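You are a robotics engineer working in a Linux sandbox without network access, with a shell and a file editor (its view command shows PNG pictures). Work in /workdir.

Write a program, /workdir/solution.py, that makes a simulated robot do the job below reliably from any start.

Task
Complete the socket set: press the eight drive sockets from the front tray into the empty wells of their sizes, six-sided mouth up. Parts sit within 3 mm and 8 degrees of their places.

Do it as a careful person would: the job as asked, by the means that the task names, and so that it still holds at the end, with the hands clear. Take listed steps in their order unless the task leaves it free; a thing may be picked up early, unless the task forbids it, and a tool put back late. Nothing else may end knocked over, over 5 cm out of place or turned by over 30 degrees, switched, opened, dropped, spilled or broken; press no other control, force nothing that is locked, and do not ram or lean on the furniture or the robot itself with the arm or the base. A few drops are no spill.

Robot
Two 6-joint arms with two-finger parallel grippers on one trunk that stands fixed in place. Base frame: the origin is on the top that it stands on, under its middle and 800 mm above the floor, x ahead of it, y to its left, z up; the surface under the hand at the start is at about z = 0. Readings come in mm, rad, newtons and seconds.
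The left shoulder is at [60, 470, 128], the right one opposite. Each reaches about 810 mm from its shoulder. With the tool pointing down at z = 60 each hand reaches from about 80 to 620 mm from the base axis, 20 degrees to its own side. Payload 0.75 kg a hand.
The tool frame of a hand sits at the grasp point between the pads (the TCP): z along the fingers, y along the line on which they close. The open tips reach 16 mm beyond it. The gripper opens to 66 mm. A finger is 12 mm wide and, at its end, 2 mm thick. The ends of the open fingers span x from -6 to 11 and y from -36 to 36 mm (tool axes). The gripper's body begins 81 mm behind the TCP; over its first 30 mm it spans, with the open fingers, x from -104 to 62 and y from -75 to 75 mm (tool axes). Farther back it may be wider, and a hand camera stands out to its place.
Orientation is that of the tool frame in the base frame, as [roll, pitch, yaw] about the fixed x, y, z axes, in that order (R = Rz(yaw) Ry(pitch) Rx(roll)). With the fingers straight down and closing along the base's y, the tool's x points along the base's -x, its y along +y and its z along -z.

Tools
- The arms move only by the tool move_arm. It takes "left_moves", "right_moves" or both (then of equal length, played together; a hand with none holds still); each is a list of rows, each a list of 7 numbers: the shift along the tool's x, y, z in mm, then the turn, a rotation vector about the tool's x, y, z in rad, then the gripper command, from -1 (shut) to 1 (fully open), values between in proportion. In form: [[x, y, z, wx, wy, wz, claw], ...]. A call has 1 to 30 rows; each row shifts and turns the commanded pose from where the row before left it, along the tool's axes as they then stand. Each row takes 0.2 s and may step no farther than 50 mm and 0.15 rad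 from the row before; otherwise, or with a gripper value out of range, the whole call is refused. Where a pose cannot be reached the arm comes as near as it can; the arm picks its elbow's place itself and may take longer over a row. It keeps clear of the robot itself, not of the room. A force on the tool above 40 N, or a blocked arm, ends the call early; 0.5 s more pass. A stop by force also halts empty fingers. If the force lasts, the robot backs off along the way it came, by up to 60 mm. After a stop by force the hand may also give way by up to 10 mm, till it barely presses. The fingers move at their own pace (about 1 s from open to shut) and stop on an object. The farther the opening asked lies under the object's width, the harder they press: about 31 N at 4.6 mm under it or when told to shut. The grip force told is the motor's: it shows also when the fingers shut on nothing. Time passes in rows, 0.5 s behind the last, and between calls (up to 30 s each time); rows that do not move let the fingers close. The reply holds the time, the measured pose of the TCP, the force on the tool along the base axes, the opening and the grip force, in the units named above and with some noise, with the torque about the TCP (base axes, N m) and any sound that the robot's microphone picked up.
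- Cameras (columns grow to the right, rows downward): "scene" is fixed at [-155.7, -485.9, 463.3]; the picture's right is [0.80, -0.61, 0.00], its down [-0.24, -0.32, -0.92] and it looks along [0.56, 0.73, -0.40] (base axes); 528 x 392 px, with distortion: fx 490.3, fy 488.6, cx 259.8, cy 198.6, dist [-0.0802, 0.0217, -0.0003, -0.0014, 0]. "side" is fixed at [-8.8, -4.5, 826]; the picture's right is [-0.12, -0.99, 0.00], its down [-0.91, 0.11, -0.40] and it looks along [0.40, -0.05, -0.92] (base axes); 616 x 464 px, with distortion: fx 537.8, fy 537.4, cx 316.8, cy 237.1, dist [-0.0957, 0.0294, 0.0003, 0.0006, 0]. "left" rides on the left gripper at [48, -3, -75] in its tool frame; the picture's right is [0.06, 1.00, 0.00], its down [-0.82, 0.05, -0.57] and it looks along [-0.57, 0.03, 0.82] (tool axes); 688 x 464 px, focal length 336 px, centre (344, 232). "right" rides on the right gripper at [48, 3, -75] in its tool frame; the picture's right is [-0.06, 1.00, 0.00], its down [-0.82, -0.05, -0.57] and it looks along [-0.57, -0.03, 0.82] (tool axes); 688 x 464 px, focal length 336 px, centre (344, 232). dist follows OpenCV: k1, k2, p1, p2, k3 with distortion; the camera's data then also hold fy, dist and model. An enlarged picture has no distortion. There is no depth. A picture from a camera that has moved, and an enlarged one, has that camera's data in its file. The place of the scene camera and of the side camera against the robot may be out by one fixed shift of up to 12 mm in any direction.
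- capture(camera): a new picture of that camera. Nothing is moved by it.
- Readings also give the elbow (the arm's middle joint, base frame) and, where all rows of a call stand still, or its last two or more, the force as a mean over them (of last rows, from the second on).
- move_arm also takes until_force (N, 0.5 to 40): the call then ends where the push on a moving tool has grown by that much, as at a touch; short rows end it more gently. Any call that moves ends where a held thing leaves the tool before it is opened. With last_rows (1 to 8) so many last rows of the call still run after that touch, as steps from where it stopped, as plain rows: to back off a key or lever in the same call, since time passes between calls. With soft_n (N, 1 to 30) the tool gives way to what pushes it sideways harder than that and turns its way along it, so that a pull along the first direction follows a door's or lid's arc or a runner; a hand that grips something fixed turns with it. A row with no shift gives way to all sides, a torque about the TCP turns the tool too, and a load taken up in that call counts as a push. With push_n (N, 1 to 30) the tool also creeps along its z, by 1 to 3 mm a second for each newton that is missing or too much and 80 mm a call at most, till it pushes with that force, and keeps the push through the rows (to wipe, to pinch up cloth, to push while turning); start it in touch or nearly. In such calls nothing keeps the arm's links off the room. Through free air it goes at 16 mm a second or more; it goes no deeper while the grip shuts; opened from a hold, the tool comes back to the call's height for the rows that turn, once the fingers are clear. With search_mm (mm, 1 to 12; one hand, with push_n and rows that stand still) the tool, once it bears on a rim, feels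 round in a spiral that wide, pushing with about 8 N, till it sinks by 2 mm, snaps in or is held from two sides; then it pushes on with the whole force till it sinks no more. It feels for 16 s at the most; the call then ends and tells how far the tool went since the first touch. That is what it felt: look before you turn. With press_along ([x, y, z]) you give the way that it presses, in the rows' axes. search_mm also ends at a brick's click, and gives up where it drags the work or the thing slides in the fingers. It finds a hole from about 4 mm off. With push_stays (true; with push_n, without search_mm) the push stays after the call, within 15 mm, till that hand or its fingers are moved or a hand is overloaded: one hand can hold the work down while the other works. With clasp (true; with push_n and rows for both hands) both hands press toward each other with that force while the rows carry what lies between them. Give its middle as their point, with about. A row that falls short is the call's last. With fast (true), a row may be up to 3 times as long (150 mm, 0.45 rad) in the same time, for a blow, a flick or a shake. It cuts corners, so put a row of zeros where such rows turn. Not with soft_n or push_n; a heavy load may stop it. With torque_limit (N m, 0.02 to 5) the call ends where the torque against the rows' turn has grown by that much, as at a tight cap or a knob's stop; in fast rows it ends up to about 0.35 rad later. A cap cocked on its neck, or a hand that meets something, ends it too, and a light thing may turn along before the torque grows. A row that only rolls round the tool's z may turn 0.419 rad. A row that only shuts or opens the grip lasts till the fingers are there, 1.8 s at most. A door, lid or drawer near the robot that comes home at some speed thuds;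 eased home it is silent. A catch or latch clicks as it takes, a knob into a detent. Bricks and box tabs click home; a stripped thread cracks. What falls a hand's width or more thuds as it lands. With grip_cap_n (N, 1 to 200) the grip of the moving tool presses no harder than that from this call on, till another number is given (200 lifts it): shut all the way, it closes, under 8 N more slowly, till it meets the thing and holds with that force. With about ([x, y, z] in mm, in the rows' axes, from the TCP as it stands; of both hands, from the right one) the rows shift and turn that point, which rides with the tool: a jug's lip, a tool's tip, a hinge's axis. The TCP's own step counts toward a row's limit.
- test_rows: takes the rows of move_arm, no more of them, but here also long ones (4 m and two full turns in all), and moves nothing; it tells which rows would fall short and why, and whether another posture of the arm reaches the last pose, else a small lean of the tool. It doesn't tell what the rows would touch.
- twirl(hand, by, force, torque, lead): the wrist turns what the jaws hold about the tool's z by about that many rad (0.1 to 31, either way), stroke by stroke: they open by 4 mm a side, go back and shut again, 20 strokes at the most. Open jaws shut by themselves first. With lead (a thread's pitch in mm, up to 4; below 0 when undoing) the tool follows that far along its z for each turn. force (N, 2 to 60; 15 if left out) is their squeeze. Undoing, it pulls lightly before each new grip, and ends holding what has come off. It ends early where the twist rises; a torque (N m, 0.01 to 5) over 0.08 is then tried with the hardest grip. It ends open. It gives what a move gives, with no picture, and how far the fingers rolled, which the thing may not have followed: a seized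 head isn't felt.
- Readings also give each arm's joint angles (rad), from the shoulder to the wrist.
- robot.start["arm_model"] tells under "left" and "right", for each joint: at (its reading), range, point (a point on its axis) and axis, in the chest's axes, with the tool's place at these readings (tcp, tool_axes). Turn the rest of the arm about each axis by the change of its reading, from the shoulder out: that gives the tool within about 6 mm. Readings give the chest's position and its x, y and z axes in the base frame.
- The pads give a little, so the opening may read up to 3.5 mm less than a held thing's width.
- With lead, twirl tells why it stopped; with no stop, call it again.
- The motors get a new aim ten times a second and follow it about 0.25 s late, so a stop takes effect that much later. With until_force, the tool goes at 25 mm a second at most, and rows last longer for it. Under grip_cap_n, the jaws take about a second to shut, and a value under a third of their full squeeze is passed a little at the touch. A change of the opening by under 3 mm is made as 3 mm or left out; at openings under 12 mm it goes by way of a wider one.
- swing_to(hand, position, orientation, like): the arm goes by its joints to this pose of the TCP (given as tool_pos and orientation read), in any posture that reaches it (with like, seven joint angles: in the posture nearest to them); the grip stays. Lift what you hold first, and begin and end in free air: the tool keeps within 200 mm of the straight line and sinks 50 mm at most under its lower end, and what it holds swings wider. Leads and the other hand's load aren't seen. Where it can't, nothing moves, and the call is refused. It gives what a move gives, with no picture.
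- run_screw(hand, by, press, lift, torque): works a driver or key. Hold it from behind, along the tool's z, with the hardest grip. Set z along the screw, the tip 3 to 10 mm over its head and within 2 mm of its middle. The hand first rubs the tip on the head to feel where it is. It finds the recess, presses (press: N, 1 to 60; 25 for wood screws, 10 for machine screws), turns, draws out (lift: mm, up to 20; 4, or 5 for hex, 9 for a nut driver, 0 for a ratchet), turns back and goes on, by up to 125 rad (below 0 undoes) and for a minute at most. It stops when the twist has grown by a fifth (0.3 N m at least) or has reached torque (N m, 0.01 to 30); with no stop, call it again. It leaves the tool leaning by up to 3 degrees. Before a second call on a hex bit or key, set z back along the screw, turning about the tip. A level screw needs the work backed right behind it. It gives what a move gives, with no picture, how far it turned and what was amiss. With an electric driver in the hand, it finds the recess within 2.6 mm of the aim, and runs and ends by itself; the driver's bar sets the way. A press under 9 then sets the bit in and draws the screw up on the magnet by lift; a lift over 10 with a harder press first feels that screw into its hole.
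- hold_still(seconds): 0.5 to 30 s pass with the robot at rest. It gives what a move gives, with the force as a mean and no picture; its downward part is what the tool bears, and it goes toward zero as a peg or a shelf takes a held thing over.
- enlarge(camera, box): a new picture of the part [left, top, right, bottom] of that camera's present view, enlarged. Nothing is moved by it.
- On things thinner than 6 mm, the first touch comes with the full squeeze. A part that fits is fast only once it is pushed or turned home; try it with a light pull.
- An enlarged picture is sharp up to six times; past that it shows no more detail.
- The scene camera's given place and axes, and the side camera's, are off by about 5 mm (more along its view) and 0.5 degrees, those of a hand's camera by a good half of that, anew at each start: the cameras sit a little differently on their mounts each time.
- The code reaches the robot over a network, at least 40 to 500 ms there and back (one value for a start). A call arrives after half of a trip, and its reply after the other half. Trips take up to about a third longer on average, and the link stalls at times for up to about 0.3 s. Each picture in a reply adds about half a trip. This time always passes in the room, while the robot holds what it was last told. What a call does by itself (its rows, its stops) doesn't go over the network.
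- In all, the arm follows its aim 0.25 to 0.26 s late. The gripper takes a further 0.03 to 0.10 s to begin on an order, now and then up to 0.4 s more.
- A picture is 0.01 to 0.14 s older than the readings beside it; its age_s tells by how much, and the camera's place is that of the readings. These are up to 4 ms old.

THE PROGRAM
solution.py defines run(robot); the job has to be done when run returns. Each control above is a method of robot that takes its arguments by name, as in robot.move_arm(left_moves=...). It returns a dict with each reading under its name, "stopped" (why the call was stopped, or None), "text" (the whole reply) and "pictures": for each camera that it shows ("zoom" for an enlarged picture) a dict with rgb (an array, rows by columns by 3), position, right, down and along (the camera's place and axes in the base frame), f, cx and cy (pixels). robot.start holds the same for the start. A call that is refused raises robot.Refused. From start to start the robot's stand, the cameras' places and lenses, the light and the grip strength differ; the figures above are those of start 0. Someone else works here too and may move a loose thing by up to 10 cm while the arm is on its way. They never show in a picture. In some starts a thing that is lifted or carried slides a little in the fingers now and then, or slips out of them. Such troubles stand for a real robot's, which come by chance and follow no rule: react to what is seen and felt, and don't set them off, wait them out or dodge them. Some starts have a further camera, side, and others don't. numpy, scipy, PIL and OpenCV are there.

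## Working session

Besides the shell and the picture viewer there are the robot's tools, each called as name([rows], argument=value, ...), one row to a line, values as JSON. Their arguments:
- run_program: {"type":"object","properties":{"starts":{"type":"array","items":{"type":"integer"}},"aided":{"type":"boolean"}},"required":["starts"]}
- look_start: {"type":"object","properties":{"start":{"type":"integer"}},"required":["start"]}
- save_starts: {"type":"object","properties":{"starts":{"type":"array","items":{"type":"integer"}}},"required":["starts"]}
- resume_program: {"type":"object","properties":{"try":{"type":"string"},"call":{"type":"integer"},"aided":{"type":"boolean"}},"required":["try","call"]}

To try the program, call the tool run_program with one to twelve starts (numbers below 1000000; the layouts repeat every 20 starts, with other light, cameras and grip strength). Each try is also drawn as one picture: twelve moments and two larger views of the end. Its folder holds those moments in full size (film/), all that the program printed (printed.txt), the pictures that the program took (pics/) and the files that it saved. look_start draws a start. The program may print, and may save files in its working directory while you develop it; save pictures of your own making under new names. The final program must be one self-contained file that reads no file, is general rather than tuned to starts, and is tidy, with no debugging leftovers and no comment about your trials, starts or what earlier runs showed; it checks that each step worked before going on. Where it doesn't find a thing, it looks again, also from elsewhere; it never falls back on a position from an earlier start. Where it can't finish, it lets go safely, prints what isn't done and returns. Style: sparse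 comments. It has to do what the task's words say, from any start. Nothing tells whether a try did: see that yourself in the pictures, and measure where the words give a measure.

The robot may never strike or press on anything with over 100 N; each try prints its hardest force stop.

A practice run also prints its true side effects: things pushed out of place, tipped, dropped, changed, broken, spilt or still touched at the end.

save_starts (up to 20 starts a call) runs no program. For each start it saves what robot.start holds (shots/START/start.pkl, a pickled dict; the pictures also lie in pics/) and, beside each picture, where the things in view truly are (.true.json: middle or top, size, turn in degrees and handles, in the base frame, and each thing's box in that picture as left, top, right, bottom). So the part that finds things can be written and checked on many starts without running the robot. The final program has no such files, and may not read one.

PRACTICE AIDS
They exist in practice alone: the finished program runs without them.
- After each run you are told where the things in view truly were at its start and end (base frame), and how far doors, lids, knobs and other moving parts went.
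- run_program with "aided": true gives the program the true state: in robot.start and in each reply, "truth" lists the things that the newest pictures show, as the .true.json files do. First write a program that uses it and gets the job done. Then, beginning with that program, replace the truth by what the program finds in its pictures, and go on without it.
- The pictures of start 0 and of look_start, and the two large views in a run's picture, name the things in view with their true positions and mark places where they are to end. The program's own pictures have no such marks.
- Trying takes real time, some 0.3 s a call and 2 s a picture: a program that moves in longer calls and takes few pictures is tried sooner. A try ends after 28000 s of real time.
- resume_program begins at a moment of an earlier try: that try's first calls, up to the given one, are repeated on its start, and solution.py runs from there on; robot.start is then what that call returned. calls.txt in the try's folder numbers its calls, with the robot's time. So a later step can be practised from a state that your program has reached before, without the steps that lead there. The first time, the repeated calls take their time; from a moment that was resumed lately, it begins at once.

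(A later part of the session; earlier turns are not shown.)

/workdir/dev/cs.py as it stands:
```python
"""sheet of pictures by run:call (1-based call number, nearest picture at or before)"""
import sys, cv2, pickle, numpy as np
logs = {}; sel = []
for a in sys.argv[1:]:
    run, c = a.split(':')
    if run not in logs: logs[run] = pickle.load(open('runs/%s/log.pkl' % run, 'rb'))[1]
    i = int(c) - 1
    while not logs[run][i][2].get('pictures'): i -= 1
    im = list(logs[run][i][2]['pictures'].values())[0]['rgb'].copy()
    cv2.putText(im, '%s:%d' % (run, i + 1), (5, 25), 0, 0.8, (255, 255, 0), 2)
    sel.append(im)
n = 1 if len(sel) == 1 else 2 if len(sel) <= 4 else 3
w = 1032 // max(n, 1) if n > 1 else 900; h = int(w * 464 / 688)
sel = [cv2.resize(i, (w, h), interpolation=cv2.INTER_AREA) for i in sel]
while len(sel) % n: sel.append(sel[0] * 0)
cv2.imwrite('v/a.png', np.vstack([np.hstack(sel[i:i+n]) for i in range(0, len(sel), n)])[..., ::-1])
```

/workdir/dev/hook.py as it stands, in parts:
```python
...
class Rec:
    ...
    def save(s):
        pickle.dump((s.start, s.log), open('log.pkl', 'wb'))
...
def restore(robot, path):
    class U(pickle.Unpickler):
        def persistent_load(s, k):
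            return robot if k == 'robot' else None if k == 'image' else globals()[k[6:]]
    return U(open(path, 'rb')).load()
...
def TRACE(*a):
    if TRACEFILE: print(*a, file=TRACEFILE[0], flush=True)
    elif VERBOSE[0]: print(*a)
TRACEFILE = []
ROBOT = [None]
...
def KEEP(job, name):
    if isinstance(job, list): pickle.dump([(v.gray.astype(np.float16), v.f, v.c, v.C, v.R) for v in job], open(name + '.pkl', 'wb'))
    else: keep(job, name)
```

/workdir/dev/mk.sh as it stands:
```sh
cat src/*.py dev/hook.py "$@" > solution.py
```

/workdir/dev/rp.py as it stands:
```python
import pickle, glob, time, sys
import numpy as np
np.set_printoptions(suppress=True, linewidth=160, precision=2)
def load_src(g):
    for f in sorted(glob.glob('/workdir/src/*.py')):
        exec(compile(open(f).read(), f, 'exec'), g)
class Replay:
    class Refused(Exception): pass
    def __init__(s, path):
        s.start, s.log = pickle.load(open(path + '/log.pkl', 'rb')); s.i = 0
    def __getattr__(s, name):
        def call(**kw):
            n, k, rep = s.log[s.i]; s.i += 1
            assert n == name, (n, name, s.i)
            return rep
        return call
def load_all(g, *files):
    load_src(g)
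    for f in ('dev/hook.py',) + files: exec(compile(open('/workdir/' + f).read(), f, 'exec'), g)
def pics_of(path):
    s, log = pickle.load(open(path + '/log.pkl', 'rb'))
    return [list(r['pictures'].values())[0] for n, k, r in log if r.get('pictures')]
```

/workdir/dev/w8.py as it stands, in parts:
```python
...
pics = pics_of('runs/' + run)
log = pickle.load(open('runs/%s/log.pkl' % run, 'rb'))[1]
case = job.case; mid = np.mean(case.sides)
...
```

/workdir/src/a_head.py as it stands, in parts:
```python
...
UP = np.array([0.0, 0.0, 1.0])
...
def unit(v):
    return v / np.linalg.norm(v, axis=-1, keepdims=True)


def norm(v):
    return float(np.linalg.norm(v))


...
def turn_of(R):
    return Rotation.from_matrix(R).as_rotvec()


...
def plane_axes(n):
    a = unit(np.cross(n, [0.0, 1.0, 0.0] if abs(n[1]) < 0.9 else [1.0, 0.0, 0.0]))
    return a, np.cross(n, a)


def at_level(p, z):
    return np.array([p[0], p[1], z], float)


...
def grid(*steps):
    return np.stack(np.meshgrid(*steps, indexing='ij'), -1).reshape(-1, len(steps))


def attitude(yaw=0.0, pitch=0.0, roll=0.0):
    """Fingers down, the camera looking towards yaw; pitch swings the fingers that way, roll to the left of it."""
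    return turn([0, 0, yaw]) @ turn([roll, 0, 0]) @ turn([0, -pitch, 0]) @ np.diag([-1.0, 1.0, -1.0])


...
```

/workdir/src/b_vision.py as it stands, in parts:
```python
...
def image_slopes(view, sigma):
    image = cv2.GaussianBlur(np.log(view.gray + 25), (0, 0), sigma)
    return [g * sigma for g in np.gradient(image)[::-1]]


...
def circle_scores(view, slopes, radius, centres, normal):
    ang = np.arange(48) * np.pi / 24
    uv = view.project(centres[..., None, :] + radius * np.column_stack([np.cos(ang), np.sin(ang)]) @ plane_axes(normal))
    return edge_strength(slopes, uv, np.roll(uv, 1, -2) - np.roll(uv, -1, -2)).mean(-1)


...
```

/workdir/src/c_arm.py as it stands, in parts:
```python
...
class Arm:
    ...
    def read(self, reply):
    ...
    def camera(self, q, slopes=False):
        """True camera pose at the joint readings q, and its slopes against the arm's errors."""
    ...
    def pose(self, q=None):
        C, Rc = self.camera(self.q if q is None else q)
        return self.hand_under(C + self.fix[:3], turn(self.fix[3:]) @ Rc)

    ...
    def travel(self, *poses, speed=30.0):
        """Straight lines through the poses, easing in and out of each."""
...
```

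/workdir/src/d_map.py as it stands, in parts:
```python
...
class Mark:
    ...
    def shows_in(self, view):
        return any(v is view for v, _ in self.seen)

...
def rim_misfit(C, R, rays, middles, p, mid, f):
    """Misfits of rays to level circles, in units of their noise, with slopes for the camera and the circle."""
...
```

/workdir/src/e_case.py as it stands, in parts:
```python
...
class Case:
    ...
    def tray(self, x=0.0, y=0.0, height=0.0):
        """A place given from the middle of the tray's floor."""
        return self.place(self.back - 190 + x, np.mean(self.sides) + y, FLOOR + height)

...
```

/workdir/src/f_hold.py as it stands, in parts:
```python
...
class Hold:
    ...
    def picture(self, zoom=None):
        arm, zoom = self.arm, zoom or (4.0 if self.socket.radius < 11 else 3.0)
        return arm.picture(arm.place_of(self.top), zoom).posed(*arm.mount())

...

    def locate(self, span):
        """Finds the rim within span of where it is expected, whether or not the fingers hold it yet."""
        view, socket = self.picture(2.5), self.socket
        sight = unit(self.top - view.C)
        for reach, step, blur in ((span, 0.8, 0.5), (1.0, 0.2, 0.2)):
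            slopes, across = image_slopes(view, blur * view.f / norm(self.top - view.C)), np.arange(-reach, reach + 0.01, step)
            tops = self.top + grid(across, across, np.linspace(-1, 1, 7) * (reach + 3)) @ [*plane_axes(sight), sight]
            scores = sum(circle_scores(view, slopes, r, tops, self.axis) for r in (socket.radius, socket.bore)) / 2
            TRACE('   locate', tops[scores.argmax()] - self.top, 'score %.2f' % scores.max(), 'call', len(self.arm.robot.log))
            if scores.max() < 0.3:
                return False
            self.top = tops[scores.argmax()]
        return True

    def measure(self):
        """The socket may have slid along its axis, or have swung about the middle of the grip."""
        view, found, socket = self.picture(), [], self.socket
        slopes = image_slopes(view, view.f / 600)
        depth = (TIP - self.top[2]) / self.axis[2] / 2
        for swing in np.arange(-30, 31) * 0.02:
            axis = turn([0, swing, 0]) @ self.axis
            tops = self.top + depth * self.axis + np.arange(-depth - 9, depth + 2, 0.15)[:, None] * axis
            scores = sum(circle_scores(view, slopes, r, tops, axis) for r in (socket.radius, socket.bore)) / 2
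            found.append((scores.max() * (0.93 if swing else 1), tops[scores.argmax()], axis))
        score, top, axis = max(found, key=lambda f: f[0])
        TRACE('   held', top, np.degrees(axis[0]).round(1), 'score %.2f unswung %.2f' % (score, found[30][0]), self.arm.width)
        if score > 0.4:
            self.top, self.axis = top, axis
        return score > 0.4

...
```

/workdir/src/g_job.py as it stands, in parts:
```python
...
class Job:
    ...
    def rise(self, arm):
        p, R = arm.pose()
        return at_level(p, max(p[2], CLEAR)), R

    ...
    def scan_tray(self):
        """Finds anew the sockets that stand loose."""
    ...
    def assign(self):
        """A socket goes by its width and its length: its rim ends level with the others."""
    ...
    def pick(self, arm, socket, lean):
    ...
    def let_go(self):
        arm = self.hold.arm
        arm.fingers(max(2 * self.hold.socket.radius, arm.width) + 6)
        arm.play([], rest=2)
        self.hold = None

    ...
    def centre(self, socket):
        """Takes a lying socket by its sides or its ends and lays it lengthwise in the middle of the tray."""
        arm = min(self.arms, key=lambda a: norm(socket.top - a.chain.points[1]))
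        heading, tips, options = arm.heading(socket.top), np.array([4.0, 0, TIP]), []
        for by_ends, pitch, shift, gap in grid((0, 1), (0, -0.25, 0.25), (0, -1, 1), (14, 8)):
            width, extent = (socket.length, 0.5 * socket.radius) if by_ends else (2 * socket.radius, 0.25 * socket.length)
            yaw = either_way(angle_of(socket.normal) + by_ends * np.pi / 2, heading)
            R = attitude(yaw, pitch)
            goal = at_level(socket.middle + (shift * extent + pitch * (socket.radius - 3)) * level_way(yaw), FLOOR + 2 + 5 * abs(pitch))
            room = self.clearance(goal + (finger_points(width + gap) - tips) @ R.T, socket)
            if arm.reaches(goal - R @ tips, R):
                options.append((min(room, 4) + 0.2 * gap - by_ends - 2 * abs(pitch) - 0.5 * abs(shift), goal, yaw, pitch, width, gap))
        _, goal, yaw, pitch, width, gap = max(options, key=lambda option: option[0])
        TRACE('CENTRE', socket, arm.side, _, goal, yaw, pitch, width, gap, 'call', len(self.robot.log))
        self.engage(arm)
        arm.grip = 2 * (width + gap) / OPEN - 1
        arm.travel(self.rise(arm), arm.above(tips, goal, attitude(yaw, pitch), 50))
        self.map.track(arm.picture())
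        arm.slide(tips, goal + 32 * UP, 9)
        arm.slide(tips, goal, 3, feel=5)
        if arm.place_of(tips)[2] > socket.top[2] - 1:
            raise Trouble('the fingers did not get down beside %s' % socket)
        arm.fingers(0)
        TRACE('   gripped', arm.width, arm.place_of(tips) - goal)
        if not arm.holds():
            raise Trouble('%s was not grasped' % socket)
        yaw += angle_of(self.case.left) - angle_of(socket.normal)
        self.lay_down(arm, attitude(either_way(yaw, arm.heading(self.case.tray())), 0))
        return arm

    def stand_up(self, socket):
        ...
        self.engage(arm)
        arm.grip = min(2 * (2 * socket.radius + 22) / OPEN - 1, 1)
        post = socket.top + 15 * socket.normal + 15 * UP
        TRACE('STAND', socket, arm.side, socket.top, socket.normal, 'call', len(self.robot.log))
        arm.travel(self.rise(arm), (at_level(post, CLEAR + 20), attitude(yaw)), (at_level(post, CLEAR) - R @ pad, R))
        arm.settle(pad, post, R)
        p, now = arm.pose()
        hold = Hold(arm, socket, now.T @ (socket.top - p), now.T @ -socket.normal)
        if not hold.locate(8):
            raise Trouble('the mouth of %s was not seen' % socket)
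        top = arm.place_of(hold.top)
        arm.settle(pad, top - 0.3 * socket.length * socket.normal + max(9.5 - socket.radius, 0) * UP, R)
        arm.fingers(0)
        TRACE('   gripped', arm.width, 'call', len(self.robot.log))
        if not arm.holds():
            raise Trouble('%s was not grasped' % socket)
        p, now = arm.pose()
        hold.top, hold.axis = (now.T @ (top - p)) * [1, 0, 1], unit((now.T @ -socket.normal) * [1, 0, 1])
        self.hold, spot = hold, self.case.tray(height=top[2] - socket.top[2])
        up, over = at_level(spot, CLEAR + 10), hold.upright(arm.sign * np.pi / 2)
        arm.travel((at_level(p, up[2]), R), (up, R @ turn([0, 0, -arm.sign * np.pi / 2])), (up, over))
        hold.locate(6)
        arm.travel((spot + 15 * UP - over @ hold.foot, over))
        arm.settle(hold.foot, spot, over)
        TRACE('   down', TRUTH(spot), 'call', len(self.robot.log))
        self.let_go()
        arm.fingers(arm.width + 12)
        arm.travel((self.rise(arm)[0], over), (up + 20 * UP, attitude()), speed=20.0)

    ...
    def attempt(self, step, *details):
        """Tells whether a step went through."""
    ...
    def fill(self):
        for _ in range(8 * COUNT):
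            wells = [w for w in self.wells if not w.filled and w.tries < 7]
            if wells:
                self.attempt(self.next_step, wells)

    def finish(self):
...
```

```bash
cd /workdir && cat > dev/tr2.sh <<'E'
grep '^lying\|CENTRE\|STAND\|gripped\|locate\|settled\|  down\|TROUBLE\|^PICK' runs/$1/trace.txt | sed 's/np.float64//g; s/array//g; s/the socket of //; s/\(\.[0-9][0-9]\)[0-9]*/\1/g; s/  */ /g; s/\[ /[/g' | cut -c1-150
E
sh dev/tr2.sh 029_start13
```

```text
lying [8.9 27.2] [254.3 -103.7 16.7] [-0.91 -0.41 -0. ] score 0.52 rings [0.01 0.26] [((0.43), ([260., 149.]))]
lying [11.2 30.4] [258.3 146.8 19.1] [-0.45 0.89 0. ] score 0.63 rings [0.27 0.02] [((0.26), ([311., -169.]))]
lying [5.8 25.4] [281.8 -33. 13.5] [-0.23 -0.97 -0. ] score 0.61 rings [0. 0.2] [((0.34), ([252., -100.]))]
CENTRE 22 x 30 mm left 6.47 [258.25 146.84 9.6 ] -1.10 0.0 22.49 14.0 call 27
 gripped 22.8 [-0.18 0.18 -1.77]
lying [11.2 30.4] [269.1 3.4 19.1] [0. 1. 0.] score 0.60 rings [0.32 0. ] [((0.2), ([287., -30.]))]
STAND 22 x 30 mm left [269.11 18.59 19.07] [0. 1. 0.] call 71
 settled [0.15 1.18 -1.29] [-1. 1.6 0.7]
 locate [-5.07 2.75 9.7 ] score 0.65 call 78
 locate [1.45 0.16 -0.83] score 0.48 call 78
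 settled [1.02 -0.48 0.85] [-1.3 4.1 3.5]
 gripped 22.7 call 83
 locate [1.61 0.13 -5.92] score 0.81 call 86
 locate [1.54 -0.52 -2.19] score 0.85 call 86
 settled [0.35 -0.5 2.59] [-0.5 0.4 5.2]
 down ([268.0, 2.0, 23.0], 0, 24.0) call 91
PICK 22 x 30 mm right lean 5 [273.87 4.43 37.73] call 112
lying [8.9 27.2] [254.3 -103.7 16.7] [-0.89 -0.45 -0. ] score 0.55 rings [0.01 0.19] [((0.3), ([306., -169.]))]
lying [5.8 25.4] [281.8 -33. 13.5] [-0.23 -0.97 -0. ] score 0.62 rings [0.01 0.21] [((0.35), ([252., -100.]))]
CENTRE 12 x 25 mm right 6.80 [281.83 -33.03 9.6 ] 1.33 0.0 11.51 14.0 call 184
 gripped 11.0 [-0.21 -0.3 -0.14]
lying [5.8 25.4] [272.6 5.4 13.5] [-0. -1. -0.] score 0.68 rings [0. 0.24] [((0.2), ([307., 0.]))]
STAND 12 x 25 mm right [272.61 -7.27 13.47] [-0. -1. -0.] call 226
 settled [-0.48 -1.49 -2.85] [1.2 1.9 -1.3]
 locate [-1.44 -1.78 3.28] score 0.58 call 233
 locate [1.6 0.4 -3.65] score 0.61 call 233
 settled [-1.41 0.81 -0.82] [-2.9 -3.1 0.9]
 gripped 10.8 call 238
 locate [-0.83 0.22 2.93] score 0.94 call 241
 locate [0.16 0.08 -1.38] score 0.95 call 241
 settled [-0.06 -0.37 -1.39] [-1. -0.7 2.3]
 down ([272.0, 1.0, 20.0], 0, 12.0) call 246
PICK 11 x 25 mm left lean 0 [277.25 3.12 32.74] call 267
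lying [8.9 27.2] [254.2 -102.7 16.7] [-0.88 -0.48 -0. ] score 0.41 rings [0.01 0.21] [((0.29), ([304., 36.]))]
CENTRE 18 x 27 mm right 6.80 [254.23 -102.69 9.6 ] 0.49 0.0 17.81 14.0 call 332
 gripped 17.9 [-0.23 -0.37 -0.79]
lying [8.9 27.2] [271.6 3.9 16.7] [-0. -1. -0.] score 0.71 rings [0.01 0.21] [((0.2), ([305., -2.]))]
STAND 18 x 27 mm right [271.61 -9.68 16.69] [-0. -1. -0.] call 377
 settled [-0.15 -3.09 -4.08] [-0.5 0.4 -1.1]
 locate [-3.02 -1.94 6.59] score 0.59 call 384
 locate [1.49 -0.01 -3.72] score 0.66 call 384
 settled [0.03 0.66 -0.86] [-1.9 -2.6 1.1]
 gripped 17.9 call 389
 locate [-0.37 0.4 -0.15] score 0.91 call 392
 locate [0.19 -0.2 0.08] score 0.92 call 392
 settled [-1.39 0.02 -1.43] [0.9 3. 3.2]
 down ([271.0, 1.0, 21.0], 0, 19.0) call 397
PICK 18 x 27 mm right lean 0 [276.14 2.45 34.71] call 418
```

```bash
cd /workdir && python dev/cs.py 029_start13:78 029_start13:233 029_start13:384 029_start13:86 029_start13:241 029_start13:392
```

```text
(no output)
```

View /workdir/v/a.png

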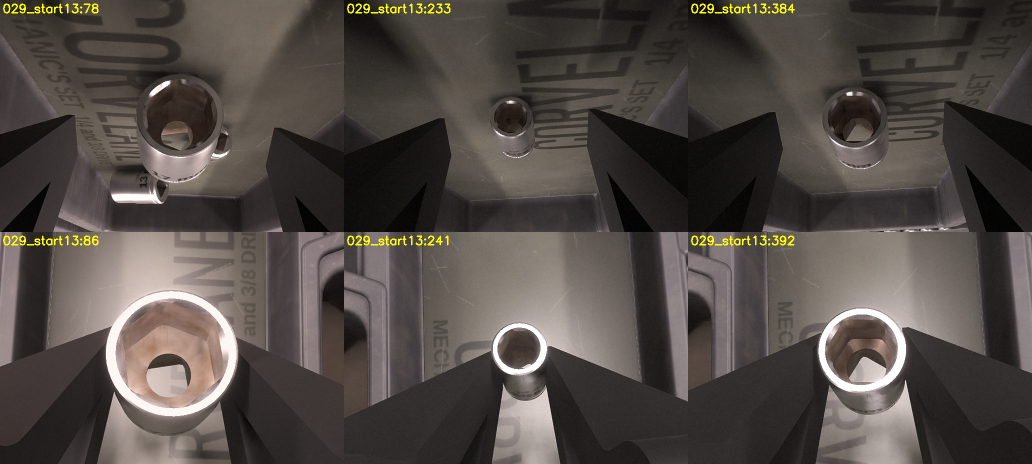

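```bash
cd /workdir && python - <<'E'
p='src/f_hold.py'; s=open(p).read()
a=s.index("    def locate(self"); b=s.index("    def measure(self")
s=s[:a]+'''    def locate(self, span, depth):
        """Finds the rim near where it is expected, whether or not the fingers hold the socket yet."""
        view, socket = self.picture(2.5), self.socket
        sight, slopes = unit(self.top - view.C), image_slopes(view, view.f / 400)
        across = np.arange(-span, span + 0.01, 0.4)
        tops = self.top + grid(across, across, np.arange(-depth, depth + 0.01, 1.5)) @ [*plane_axes(sight), sight]
        scores = sum(circle_scores(view, slopes, r, tops, self.axis) for r in (socket.radius, socket.bore)) / 2
        TRACE('   locate', tops[scores.argmax()] - self.top, 'score %.2f' % scores.max(), 'call', len(self.arm.robot.log))
        if scores.max() > 0.3:
            self.top = tops[scores.argmax()]
        return scores.max() > 0.3

'''+s[b:]
open(p,'w').write(s)
p='src/g_job.py'; s=open(p).read()
s=s.replace("hold.locate(8)","hold.locate(8, 3)").replace("hold.locate(6)","hold.locate(5, 6)")
open(p,'w').write(s)
import glob, cv2, numpy as np, os
for d in sorted(glob.glob('runs/02[56]_start*'), key=lambda d:int(d.split('start')[1])):
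    import pickle
    st = pickle.load(open(d+'/log.pkl','rb'))[0]
    out=[]
    for c in ('left','right'):
        g=st['pictures'][c]['rgb'].astype(np.float32).mean(2)
        hi=np.abs(g-cv2.GaussianBlur(g,(0,0),1)); mid=np.abs(cv2.GaussianBlur(g,(0,0),1)-cv2.GaussianBlur(g,(0,0),2))
        out.append('%3.0f s%.2f n%.1f'%(np.percentile(g,75), np.percentile(hi,99)/np.percentile(mid,99), np.median(hi)))
    print(d[5:], *out, sep=' | ', end=' ;; ')
E
grep -h kept runs/02[56]_start*/trace.txt | grep wells | awk '{printf "%s ", $NF}'; ls -d runs/02[56]_start* | tr '\n' ' ' | sed 's#runs/##g'
```

```text
025_start5 | 139 s1.51 n0.7 | 160 s1.22 n0.8 ;; 025_start6 | 155 s1.43 n0.9 | 210 s1.17 n1.8 ;; 025_start7 | 150 s1.38 n0.8 | 188 s1.24 n0.8 ;; 025_start8 | 143 s1.00 n1.1 | 164 s0.77 n1.1 ;; 025_start9 | 135 s1.27 n1.3 | 150 s0.74 n1.1 ;; 025_start10 | 165 s1.16 n1.4 | 189 s0.88 n1.2 ;; 025_start11 | 161 s1.15 n1.3 | 187 s1.70 n0.9 ;; 025_start12 | 156 s1.42 n0.9 | 188 s1.63 n0.9 ;; 026_start13 | 148 s1.21 n1.2 | 159 s1.26 n1.4 ;; 026_start14 | 164 s1.46 n1.1 | 190 s1.25 n0.7 ;; 026_start15 | 162 s1.32 n1.2 | 187 s0.86 n1.4 ;; 026_start16 | 151 s1.01 n0.7 | 179 s0.87 n0.7 ;; 026_start17 | 142 s1.85 n1.7 | 203 s0.82 n0.7 ;; 026_start18 | 142 s0.85 n0.7 | 187 s0.89 n1.4 ;; 026_start19 | 128 s0.87 n1.3 | 151 s0.87 n0.9 ;; 026_start21 | 154 s1.55 n1.3 | 188 s1.89 n0.9 ;; 026_start22 | 126 s1.82 n1.0 | 138 s1.62 n1.8 ;; 026_start30 | 153 s1.13 n1.9 | 216 s1.63 n1.0 ;; 71 71 71 71 71 71 71 71 71 71 71 75 71 71 75 79 71 79 025_start10 025_start11 025_start12 025_start5 025_start6 025_start7 025_start8 025_start9 026_start13 026_start14 026_start15 026_start16 026_start17 026_start18 026_start19 026_start21 026_start22 026_start30 
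```

```bash
cd /workdir && cat > dev/topple.py <<'E'
def topple(job, size, spot, yaw, height=3):
    socket = min((s for s in job.sockets if s.mark.present), key=lambda s: norm(s.size * [2, 1] - size))
    arm = job.arms[int(spot[1] < 0)]
    job.pick(arm, socket, 0)
    hold = job.hold
    spot = job.case.tray(*spot, socket.radius * 0.8 + height)
    R = attitude(yaw, 0.85)
    arm.travel(job.rise(arm), (at_level(spot, 75) - R @ hold.foot, R))
    arm.travel((spot - R @ hold.foot, R), speed=12)
    job.let_go()
    p, R = arm.pose()
    arm.travel((p + 60 * UP, R), (p + 80 * UP, attitude(yaw)))
    job.sockets.remove(socket)
def trial(robot, path, plan):
    TRACEFILE.append(open('trace.txt', 'w'))
    robot = ROBOT[0] = Rec(robot)
    try:
        job = restore(robot, path); job.stale = False; job.assign()
        held = [min(job.sockets, key=lambda s: norm(s.size * [2, 1] - p[0])).well for p in plan]
        for _ in range(12):
            wells = [w for w in job.wells if not w.filled and w not in held]
            if wells: job.attempt(job.next_step, wells)
        for p in plan: topple(job, *p)
        job.stale = True
        KEEP(job, 'toppled')
        job.fill(); job.finish()
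    finally:
        robot.save()
E
cat > dev/e3.py <<'E'
def run(robot):
    trial(robot, '/workdir/runs/026_start19/wells.job', [((19.3, 27), (22, 150), -1.4, 25), ((28.3, 30), (-15, 80), -1.0, 25),
          ((14, 25), (28, -130), 1.5, 28), ((13.9, 27), (-25, -60), 0.9, 28)])
E
sh dev/mk.sh dev/topple.py dev/e3.py
```

```text
(no output)
```

resume_program(try="026_start19", call=75, aided=true)

```text
start 19: the program crashed; ended at 518 s after 232 calls; force stops 0; side effects: none; picture: runs/030_start19/film.png
truly, at the start (base frame, mm): three-eighths drive socket middle [261.0, 108.0, 23.0], turned -90.0 degrees; three-eighths drive socket middle [260.0, -64.0, 23.0], turned -90.0 degrees; three-eighths drive socket middle [260.0, 22.0, 23.0], turned 83.0 degrees; three-eighths drive socket middle [279.0, 151.0, 21.0], turned 83.0 degrees; three-eighths drive socket middle [260.0, -150.0, 21.0], turned 78.0 degrees; three-eighths drive socket middle [278.0, -21.0, 21.0], turned 87.0 degrees; quarter drive socket middle [279.0, 65.0, 20.0], turned 80.0 degrees; quarter drive socket middle [270.0, -116.0, 20.0], turned -9.0 degrees; small ratchet reversing lever middle [351.0, 144.0, 36.0], turned to -24.0 degrees (shut -24.0, open 24.0); small ratchet release button middle [352.0, 163.0, 36.0], slid to -0.0 (shut 0.0, open 2.0); small ratchet middle [352.0, 102.0, 30.0], turned -90.0 degrees; nylon pouch middle [383.0, -106.0, 28.0]; large ratchet reversing lever middle [419.0, 142.0, 36.0], turned to -24.0 degrees (shut -24.0, open 24.0); large ratchet release button middle [421.0, 166.0, 36.0], slid to -0.0 (shut 0.0, open 2.0); quarter drive socket middle [329.0, -218.0, 26.0], turned -115.0 degrees; spinner handle middle [385.0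, 93.0, 24.0], turned -102.0 degrees
truly, at the end (base frame, mm): three-eighths drive socket middle [258.0, 67.0, 23.0], turned -66.0 degrees; three-eighths drive socket middle [459.0, 97.0, 23.0], turned -113.0 degrees; three-eighths drive socket middle [460.0, -56.0, 23.0], turned 102.0 degrees; three-eighths drive socket middle [291.0, 148.0, 21.0], turned 60.0 degrees; three-eighths drive socket middle [463.0, -151.0, 25.0], turned 110.0 degrees; three-eighths drive socket middle [278.0, -21.0, 21.0], turned 87.0 degrees; quarter drive socket middle [281.0, 65.0, 20.0], turned 80.0 degrees; quarter drive socket middle [228.0, 220.0, 26.0], turned 62.0 degrees; small ratchet middle [352.0, 102.0, 30.0], turned -90.0 degrees; small ratchet reversing lever middle [351.0, 144.0, 36.0], turned to -24.0 degrees (shut -24.0, open 24.0); socket set case middle [328.0, 0.0, 20.0], turned -90.0 degrees; spinner handle middle [385.0, 93.0, 24.0], turned -102.0 degrees; small ratchet release button middle [352.0, 163.0, 36.0], slid to -0.0 (shut 0.0, open 2.0); large ratchet middle [420.0, 81.0, 28.0], turned -90.0 degrees; bit clip middle [404.0, -13.0, 22.0], turned -89.0 degrees; large ratchet reversing lever middle [419.0, 142.0, 36.0], turned to -24.0 degrees (shut -24.0, open 24.0)
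truly, parts that move: small ratchet reversing lever turns from -24 (shut) to 24 (open) degrees: -24 at the start, -24 to -24 on the way, -24 at the end; small ratchet release button slides from 0 (shut) to 2 (open) mm: -0 at the start, -0 to -0 on the way, -0 at the end; large ratchet reversing lever turns from -24 (shut) to 24 (open) degrees: -24 at the start, -24 to -24 on the way, -24 at the end; large ratchet release button slides from 0 (shut) to 2 (open) mm: -0 at the start, -0 to -0 on the way, -0 at the end
Traceback (most recent call last):
  File "solution.py", line 1601, in run
    trial(robot, '/workdir/runs/026_start19/wells.job', [((19.3, 27), (22, 150), -1.4, 25), ((28.3, 30), (-15, 80), -1.0, 25),
    ~~~~~^^^^^^^^^^^^^^^^^^^^^^^^^^^^^^^^^^^^^^^^^^^^^^^^^^^^^^^^^^^^^^^^^^^^^^^^^^^^^^^^^^^^^^^^^^^^^^^^^^^^^^^^^^^^^^^^^^^^^
  File "solution.py", line 1594, in trial
    for p in plan: topple(job, *p)
                   ~~~~~~^^^^^^^^^
  File "solution.py", line 1575, in topple
    job.pick(arm, socket, 0)
    ~~~~~~~~^^^^^^^^^^^^^^^^
  File "solution.py", line 1234, in pick
    raise Trouble('%s is not where it was' % socket)
<run_path>.Trouble: the socket of 14 x 25 mm is not where it was
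```

```bash
cd /workdir && python - <<'E'
import pickle
s,log=pickle.load(open('runs/030_start19/log.pkl','rb'))
for i,(n,k,r) in list(enumerate(log))[::-1]:
    if r.get('truth'):
        print(i+1,[(t['centre'],t['tilt'],t['size'][0]) for t in r['truth'] if 'socket' in t['name'] and abs(t['centre'][1])<190 and t['centre'][0]<320]); break
E
python dev/cs.py 030_start19:232
```

```text
232 [([258.0, 67.0, 23.0], 0, 30.0), ([291.0, 148.0, 21.0], 0, 21.0), ([278.0, -21.0, 21.0], 0, 17.0), ([281.0, 65.0, 20.0], 0, 14.0)]
```

View /workdir/v/a.png

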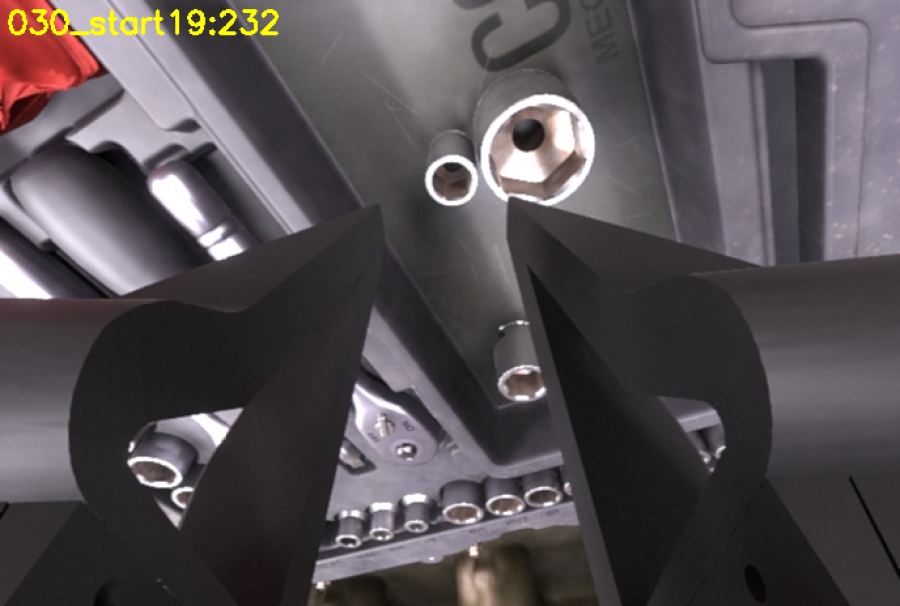

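```bash
cd /workdir && ls runs/030_start19/*.job | tr '\n' ' '; python - <<'E'
p='dev/topple.py'; s=open(p).read()
s=s.replace("yaw, height=3):","yaw, height=3, pitch=0.85):").replace("attitude(yaw, 0.85)","attitude(yaw, pitch)")
s=s.replace("for p in plan: topple(job, *p)","for p in plan:\n            if not job.attempt(topple, job, *p):\n                job.scan_tray(); topple(job, *p)")
s=s.replace("job.stale = False; job.assign()","job.stale = False\n        if not job.sockets: job.assign()")
open(p,'w').write(s)
E
J=$(ls -t runs/030_start19/pick*.job | sed 's/.*pick//; s/.job//' | sort -n | tail -1); echo last $J $((J+75))
cat > dev/e3.py <<E
def run(robot):
    trial(robot, '/workdir/runs/030_start19/pick$J.job', [((19.3, 27), (20, 155), -1.4, 25, 1.15), ((28.3, 30), (-15, 80), -1.0, 25),
          ((14, 25), (28, -130), 1.5, 28, 1.1), ((13.9, 27), (-25, -70), 0.9, 28, 1.1)])
E
sh dev/mk.sh dev/topple.py dev/e3.py
```

```text
runs/030_start19/pick0.job runs/030_start19/pick141.job runs/030_start19/pick51.job runs/030_start19/pick94.job last 141 216
```

resume_program(try="030_start19", call=216, aided=true)

```text
start 19: the program crashed; ended at 625 s after 142 calls; force stops 1, the hardest at 40 N; side effects: none; picture: runs/031_start19/film.png
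truly, at the start (base frame, mm): three-eighths drive socket middle [261.0, 108.0, 23.0], turned -90.0 degrees; three-eighths drive socket middle [260.0, -64.0, 23.0], turned -90.0 degrees; three-eighths drive socket middle [260.0, 22.0, 23.0], turned 83.0 degrees; three-eighths drive socket middle [279.0, 151.0, 21.0], turned 83.0 degrees; three-eighths drive socket middle [260.0, -150.0, 21.0], turned 78.0 degrees; three-eighths drive socket middle [278.0, -21.0, 21.0], turned 87.0 degrees; quarter drive socket middle [279.0, 65.0, 20.0], turned 80.0 degrees; quarter drive socket middle [270.0, -116.0, 20.0], turned -9.0 degrees; small ratchet reversing lever middle [351.0, 144.0, 36.0], turned to -24.0 degrees (shut -24.0, open 24.0); small ratchet release button middle [352.0, 163.0, 36.0], slid to -0.0 (shut 0.0, open 2.0); small ratchet middle [352.0, 102.0, 30.0], turned -90.0 degrees; nylon pouch middle [383.0, -106.0, 28.0]; large ratchet reversing lever middle [419.0, 142.0, 36.0], turned to -24.0 degrees (shut -24.0, open 24.0); large ratchet release button middle [421.0, 166.0, 36.0], slid to -0.0 (shut 0.0, open 2.0); quarter drive socket middle [329.0, -218.0, 26.0], turned -115.0 degrees; spinner handle middle [385.0, 93.0, 24.0], turned -102.0 degrees
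truly, at the end (base frame, mm): three-eighths drive socket middle [240.0, 69.0, 23.0], turned -87.0 degrees; three-eighths drive socket middle [459.0, 97.0, 23.0], turned -113.0 degrees; three-eighths drive socket middle [460.0, -56.0, 23.0], turned 102.0 degrees; three-eighths drive socket middle [272.0, 174.0, 18.0], turned 0.0 degrees; three-eighths drive socket middle [463.0, -151.0, 25.0], turned 121.0 degrees; three-eighths drive socket middle [278.0, -21.0, 21.0], turned 87.0 degrees; quarter drive socket middle [294.0, -146.0, 15.0], turned 176.0 degrees; quarter drive socket middle [228.0, 220.0, 26.0], turned 62.0 degrees; quarter drive socket middle [292.0, -218.0, 26.0], turned 153.0 degrees; quarter drive socket middle [310.0, -218.0, 26.0], turned 87.0 degrees; quarter drive socket middle [259.0, -218.0, 26.0], turned -12.0 degrees; quarter drive socket middle [329.0, -218.0, 26.0], turned -115.0 degrees; quarter drive socket middle [244.0, -218.0, 26.0], turned 159.0 degrees; quarter drive socket middle [229.0, -218.0, 26.0], turned -173.0 degrees; quarter drive socket middle [350.0, -218.0, 26.0], turned 6.0 degrees; quarter drive socket middle [214.0, -218.0, 26.0], turned -21.0 degrees
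truly, parts that move: small ratchet reversing lever turns from -24 (shut) to 24 (open) degrees: -24 at the start, -24 to -24 on the way, -24 at the end; small ratchet release button slides from 0 (shut) to 2 (open) mm: -0 at the start, -0 to -0 on the way, -0 at the end; large ratchet reversing lever turns from -24 (shut) to 24 (open) degrees: -24 at the start, -24 to -24 on the way, -24 at the end; large ratchet release button slides from 0 (shut) to 2 (open) mm: -0 at the start, -0 to -0 on the way, -0 at the end
a move was stopped: stopped in row 3 (right hand): the force on the tool passed its limit at 40 N (the readings are from after the stop); the commanded pose is now the measured one
Traceback (most recent call last):
  File "solution.py", line 1604, in run
    trial(robot, '/workdir/runs/030_start19/pick141.job', [((19.3, 27), (20, 155), -1.4, 25, 1.15), ((28.3, 30), (-15, 80), -1.0, 25),
    ~~~~~^^^^^^^^^^^^^^^^^^^^^^^^^^^^^^^^^^^^^^^^^^^^^^^^^^^^^^^^^^^^^^^^^^^^^^^^^^^^^^^^^^^^^^^^^^^^^^^^^^^^^^^^^^^^^^^^^^^^^^^^^^^^^
  File "solution.py", line 1596, in trial
    if not job.attempt(topple, job, *p):
           ~~~~~~~~~~~^^^^^^^^^^^^^^^^^
  File "solution.py", line 1478, in attempt
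    step(*details)
    ~~~~^^^^^^^^^^
  File "solution.py", line 1575, in topple
    job.pick(arm, socket, 0)
    ~~~~~~~~^^^^^^^^^^^^^^^^
  File "solution.py", line 1223, in pick
    liked, options = (0, 0.8, -0.8, 1.6)[socket.well.tries % 4], []
                                         ^^^^^^^^^^^^^^^^^
AttributeError: 'NoneType' object has no attribute 'tries'
```

```bash
cd /workdir && grep '^socket\|TROUBLE\|grasp\|kept' runs/031_start19/trace.txt | sed 's/  */ /g' | cut -c1-140; python dev/cs.py 031_start19:128 031_start19:132 031_start19:137 031_start19:141
```

```text
kept pick0 at call 0
 grasp 0.0 14.0 7.2
 grasp 0.0 14.0 7.2
 grasp 0.0 14.0 7.2
 grasp 0.0 14.0 7.2
TROUBLE a move was stopped: stopped in row 3 (right hand): the force on the tool passed its limit at 40 N (the readings are from after the s
kept trouble108 at call 108
socket [275.47 -22.51 36.69] 13.7 29.1 5 [434.81 215.44 0. ] cost 5.2
socket [237.75 66.85 38.78] 28.1 31.2 4 [455.34 28.5 0. ] cost 1.3
socket [279.08 60.2 32.83] 14.2 25.2 4 [ 273.84 -220.36 0. ] cost 0.0
 grasp 0.0 14.0 7.2
```

View /workdir/v/a.png

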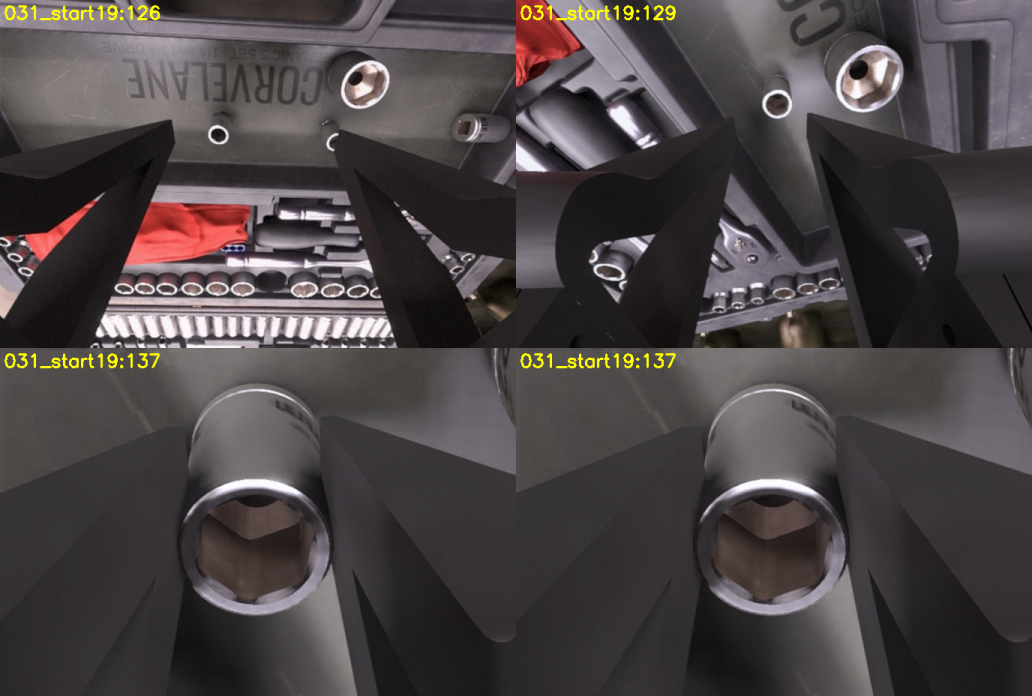

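```bash
cd /workdir && grep -n -B9 'TROUBLE' runs/031_start19/trace.txt | sed 's/  */ /g' | cut -c1-140; python - <<'E'
import pickle, numpy as np
s,log=pickle.load(open('runs/031_start19/log.pkl','rb'))
for i in range(96,109):
    n,k,r=log[i]
    print(i+1,n,[(a,len(v), v[-1][-1]) for a,v in k.items() if 'moves' in a], r.get('left_tool_pos'), r.get('right_tool_pos'), r.get('right_orientation'), r.get('right_wrist_force'), r.get('right_grip_width'))
E
```

```text
84- grasp 0.0 14.0 7.2
85- z 56.6 off [0.6 0.5] rub 0.8 [-4.3 -9.8 -1.3] [ 3. -20. 44. 8. -29. -11.]
86- z 48.2 off [0.9 1.4] rub 2.1 [0.1 0.6 2.1] [ 3. -10. 37. 8. -17. -10.]
87- z 47.1 off [0.7 1.4] rub 6.8 [-3.7 -9.3 6.8] [ 3. -8. 55. 8. -32. -10.]
88- z 47.0 off [0.7 1.4] rub 14.3 [ 1. 1.6 14.3] [ 3. 4. 53. 9. -30. -10.]
89- z 46.9 off [0.7 1.6] rub 16.6 [-1.8 -3.9 16.6] [ 4. 16. 51. 6. -28. -8.]
90- z 46.8 off [0.8 1.6] rub 19.3 [ 0.1 -1.5 19.3] [ 4. 22. 60. 7. -34. -7.]
91- z 46.8 off [0.8 1.6] rub 23.0 [ -2.6 -10.9 23. ] [ 4. 32. 60. 7. -33. -7.]
92- z 46.8 off [0.7 1.7] rub 28.4 [ 0.4 -4. 28.4] [ 3. 38. 69. 7. -39. -6.]
93:TROUBLE a move was stopped: stopped in row 3 (right hand): the force on the tool passed its limit at 40 N (the readings are from after th
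97 move_arm [('left_moves', 16, 0.03309729348388868)] [291.8, 342.1, 218.2] [286.5, -337.5, 221.3] [3.115, -0.01, 3.14] [0.0, -0.3, 0.9] 12.9
98 move_arm [('right_moves', 25, np.float64(-0.14772080678280908))] [291.9, 342.8, 218.1] [281.0, 66.2, 76.8] [3.129, 0.04, -1.964] [-3.0, -8.1, -0.5] 27.9
99 capture [] None None None None None
100 move_arm [('right_moves', 3, np.float64(-0.14772080678280908))] [291.9, 342.9, 218.2] [280.3, 66.1, 64.9] [3.127, 0.016, -1.962] [-4.3, -9.8, -1.3] 27.9
101 move_arm [('right_moves', 3, np.float64(-0.14772080678280908))] [291.8, 343.0, 218.2] [280.5, 66.9, 56.5] [3.126, 0.014, -1.962] [0.1, 0.6, 2.1] 27.9
102 move_arm [('right_moves', 3, np.float64(-0.14772080678280908))] [291.8, 343.1, 218.2] [280.4, 67.0, 55.4] [3.126, 0.007, -1.962] [-3.7, -9.3, 6.8] 27.8
103 move_arm [('right_moves', 3, np.float64(-0.14772080678280908))] [291.8, 343.1, 218.2] [280.4, 67.0, 55.3] [3.126, 0.007, -1.962] [1.0, 1.6, 14.3] 27.8
104 move_arm [('right_moves', 3, np.float64(-0.14772080678280908))] [291.8, 343.2, 218.3] [280.4, 67.1, 55.2] [3.122, 0.009, -1.96] [-1.8, -3.9, 16.6] 27.8
105 move_arm [('right_moves', 3, np.float64(-0.14772080678280908))] [291.8, 343.2, 218.3] [280.4, 67.2, 55.1] [3.123, 0.006, -1.96] [0.1, -1.5, 19.3] 27.7
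106 move_arm [('right_moves', 3, np.float64(-0.14772080678280908))] [291.8, 343.3, 218.3] [280.4, 67.2, 55.1] [3.123, 0.006, -1.96] [-2.6, -10.9, 23.0] 27.7
107 move_arm [('right_moves', 3, np.float64(-0.14772080678280908))] [291.8, 343.3, 218.3] [280.4, 67.3, 55.0] [3.123, 0.004, -1.958] [0.4, -4.0, 28.4] 27.7
108 move_arm [('right_moves', 3, np.float64(-0.14772080678280908))] [291.8, 343.3, 218.3] [279.2, 64.4, 37.1] [3.124, -0.026, -1.958] [-3.3, -9.4, -1.1] 27.9
109 move_arm [('right_moves', 5, np.float64(-0.14772080678280908))] [291.7, 343.3, 218.3] [279.5, 65.3, 91.4] [3.124, -0.021, -1.953] [-1.9, -4.7, -0.9] 27.9
```

```bash
cd /workdir && cat runs/026_start*/trace.txt | grep '^      z' | sed 's/.*rub //' | awk '{print int($1)}' | sort -n | uniq -c | tr '\n' ';'; cat > dev/y4.py <<'E'
import sys
from rp import *
g = globals(); load_all(g)
rp = Replay('runs/031_start19'); rp.i = 108; robot = Rec(rp)
job = restore(robot, 'runs/031_start19/trouble108.job')
n0 = len(job.map.views)
job.scan_tray()
for v in job.map.views[n0:]:
    C, R = v.arm.camera(v.q)
    print(v.arm.side, v.C.round(), (v.C - C).round(2), (1e3 * turn_of(v.R @ R.T)).round(1), sum(m.shows_in(v) for m in job.case.seated))
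for s in job.sockets:
    m = s.mark
    print(s, m.p, [(job.map.views.index(v) - n0, round(float(np.median(np.abs(rim_misfit(v.C, v.R, r.rays, r.middle, m.p, m.mid, v.f)[0]))), 1), round(r.cover, 1)) for v, r in m.seen])
E
python dev/y4.py | sed 's/np.float64//g'
```

```text
    811 0;   2241 1;    232 2;socket [275.47 -22.51  36.69] 13.7 29.1 5 [434.81 215.44   0.  ] cost 5.2
socket [237.75  66.85  38.78] 28.1 31.2 4 [455.34  28.5    0.  ] cost 1.3
socket [279.08  60.2   32.83] 14.2 25.2 4 [ 273.84 -220.36    0.  ] cost 0.0
right [ 153. -128.  184.] [ 0.07 -0.13 -0.08] [-0.4  0.9 -1.2] 4
right [208. -89. 196.] [ 0.13  0.1  -0.21] [ 0.5  1.6 -1.9] 6
right [142. -29. 186.] [-0.69 -0.21  0.21] [-1.1 -7.9  8.1] 0
right [208.   2. 196.] [ 0.33  0.29 -0.27] [ 1.2  0.4 -3.3] 2
left [147. 130. 185.] [-0.13 -0.02  0.26] [-1.3  0.2 -1. ] 6
left [201.  90. 194.] [0.03 0.17 0.43] [-1.1  1.2 -0.6] 5
left [138.  30. 184.] [0.2  0.16 0.09] [-1.  -0.8  1.5] 0
left [199.  -1. 193.] [ 0.1   0.24 -0.2 ] [ 1.6 -0.4  1.2] 0
the socket of 14 x 29 mm [275.47 -22.51  36.69] [(2, 0.5, (1.0)), (3, 0.5, (1.0)), (5, 0.5, (1.0)), (6, 0.3, (1.0)), (7, 0.3, (1.0))]
the socket of 28 x 31 mm [237.75  66.85  38.78] [(3, 0.6, (1.0)), (5, 0.2, (1.0)), (6, 0.3, (1.0)), (7, 0.4, (1.0))]
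the socket of 14 x 25 mm [279.08  60.2   32.83] [(4, 0.4, (0.7)), (5, 0.4, (1.0)), (1, 0.7, (1.0)), (6, 2.1, (1.0))]
```

```bash
cd /workdir && cat >> dev/y4.py <<'E'
for k in (1, 2, 3):
    v = job.map.views[n0 + k]
    print(k, [(m.p.round().tolist(), round(2 * m.outer, 1), len(m.seen)) for m in job.map.marks if m.shows_in(v)])
E
python dev/y4.py | tail -n 3 | sed 's/np.float64//g'; python dev/cs.py 031_start19:113 031_start19:115
```

```text
1 [([459.0, -85.0, 38.0], (22.0), 10), ([460.0, -108.0, 38.0], (20.9), 9), ([258.0, -221.0, 38.0], (13.4), 7), ([213.0, -221.0, 38.0], (10.4), 6), ([243.0, -221.0, 38.0], (12.2), 5), ([228.0, -221.0, 38.0], (11.6), 5), ([390.0, -12.0, 38.0], (10.5), 2), ([279.0, 60.0, 33.0], (14.6), 4)]
2 [([275.0, -23.0, 37.0], (14.1), 5), ([390.0, -12.0, 38.0], (10.5), 2)]
3 [([457.0, -31.0, 38.0], (24.4), 10), ([457.0, -3.0, 38.0], (25.4), 10), ([275.0, -23.0, 37.0], (14.1), 5), ([238.0, 67.0, 39.0], (28.5), 4), ([400.0, -7.0, 29.0], (10.5), 2)]
```

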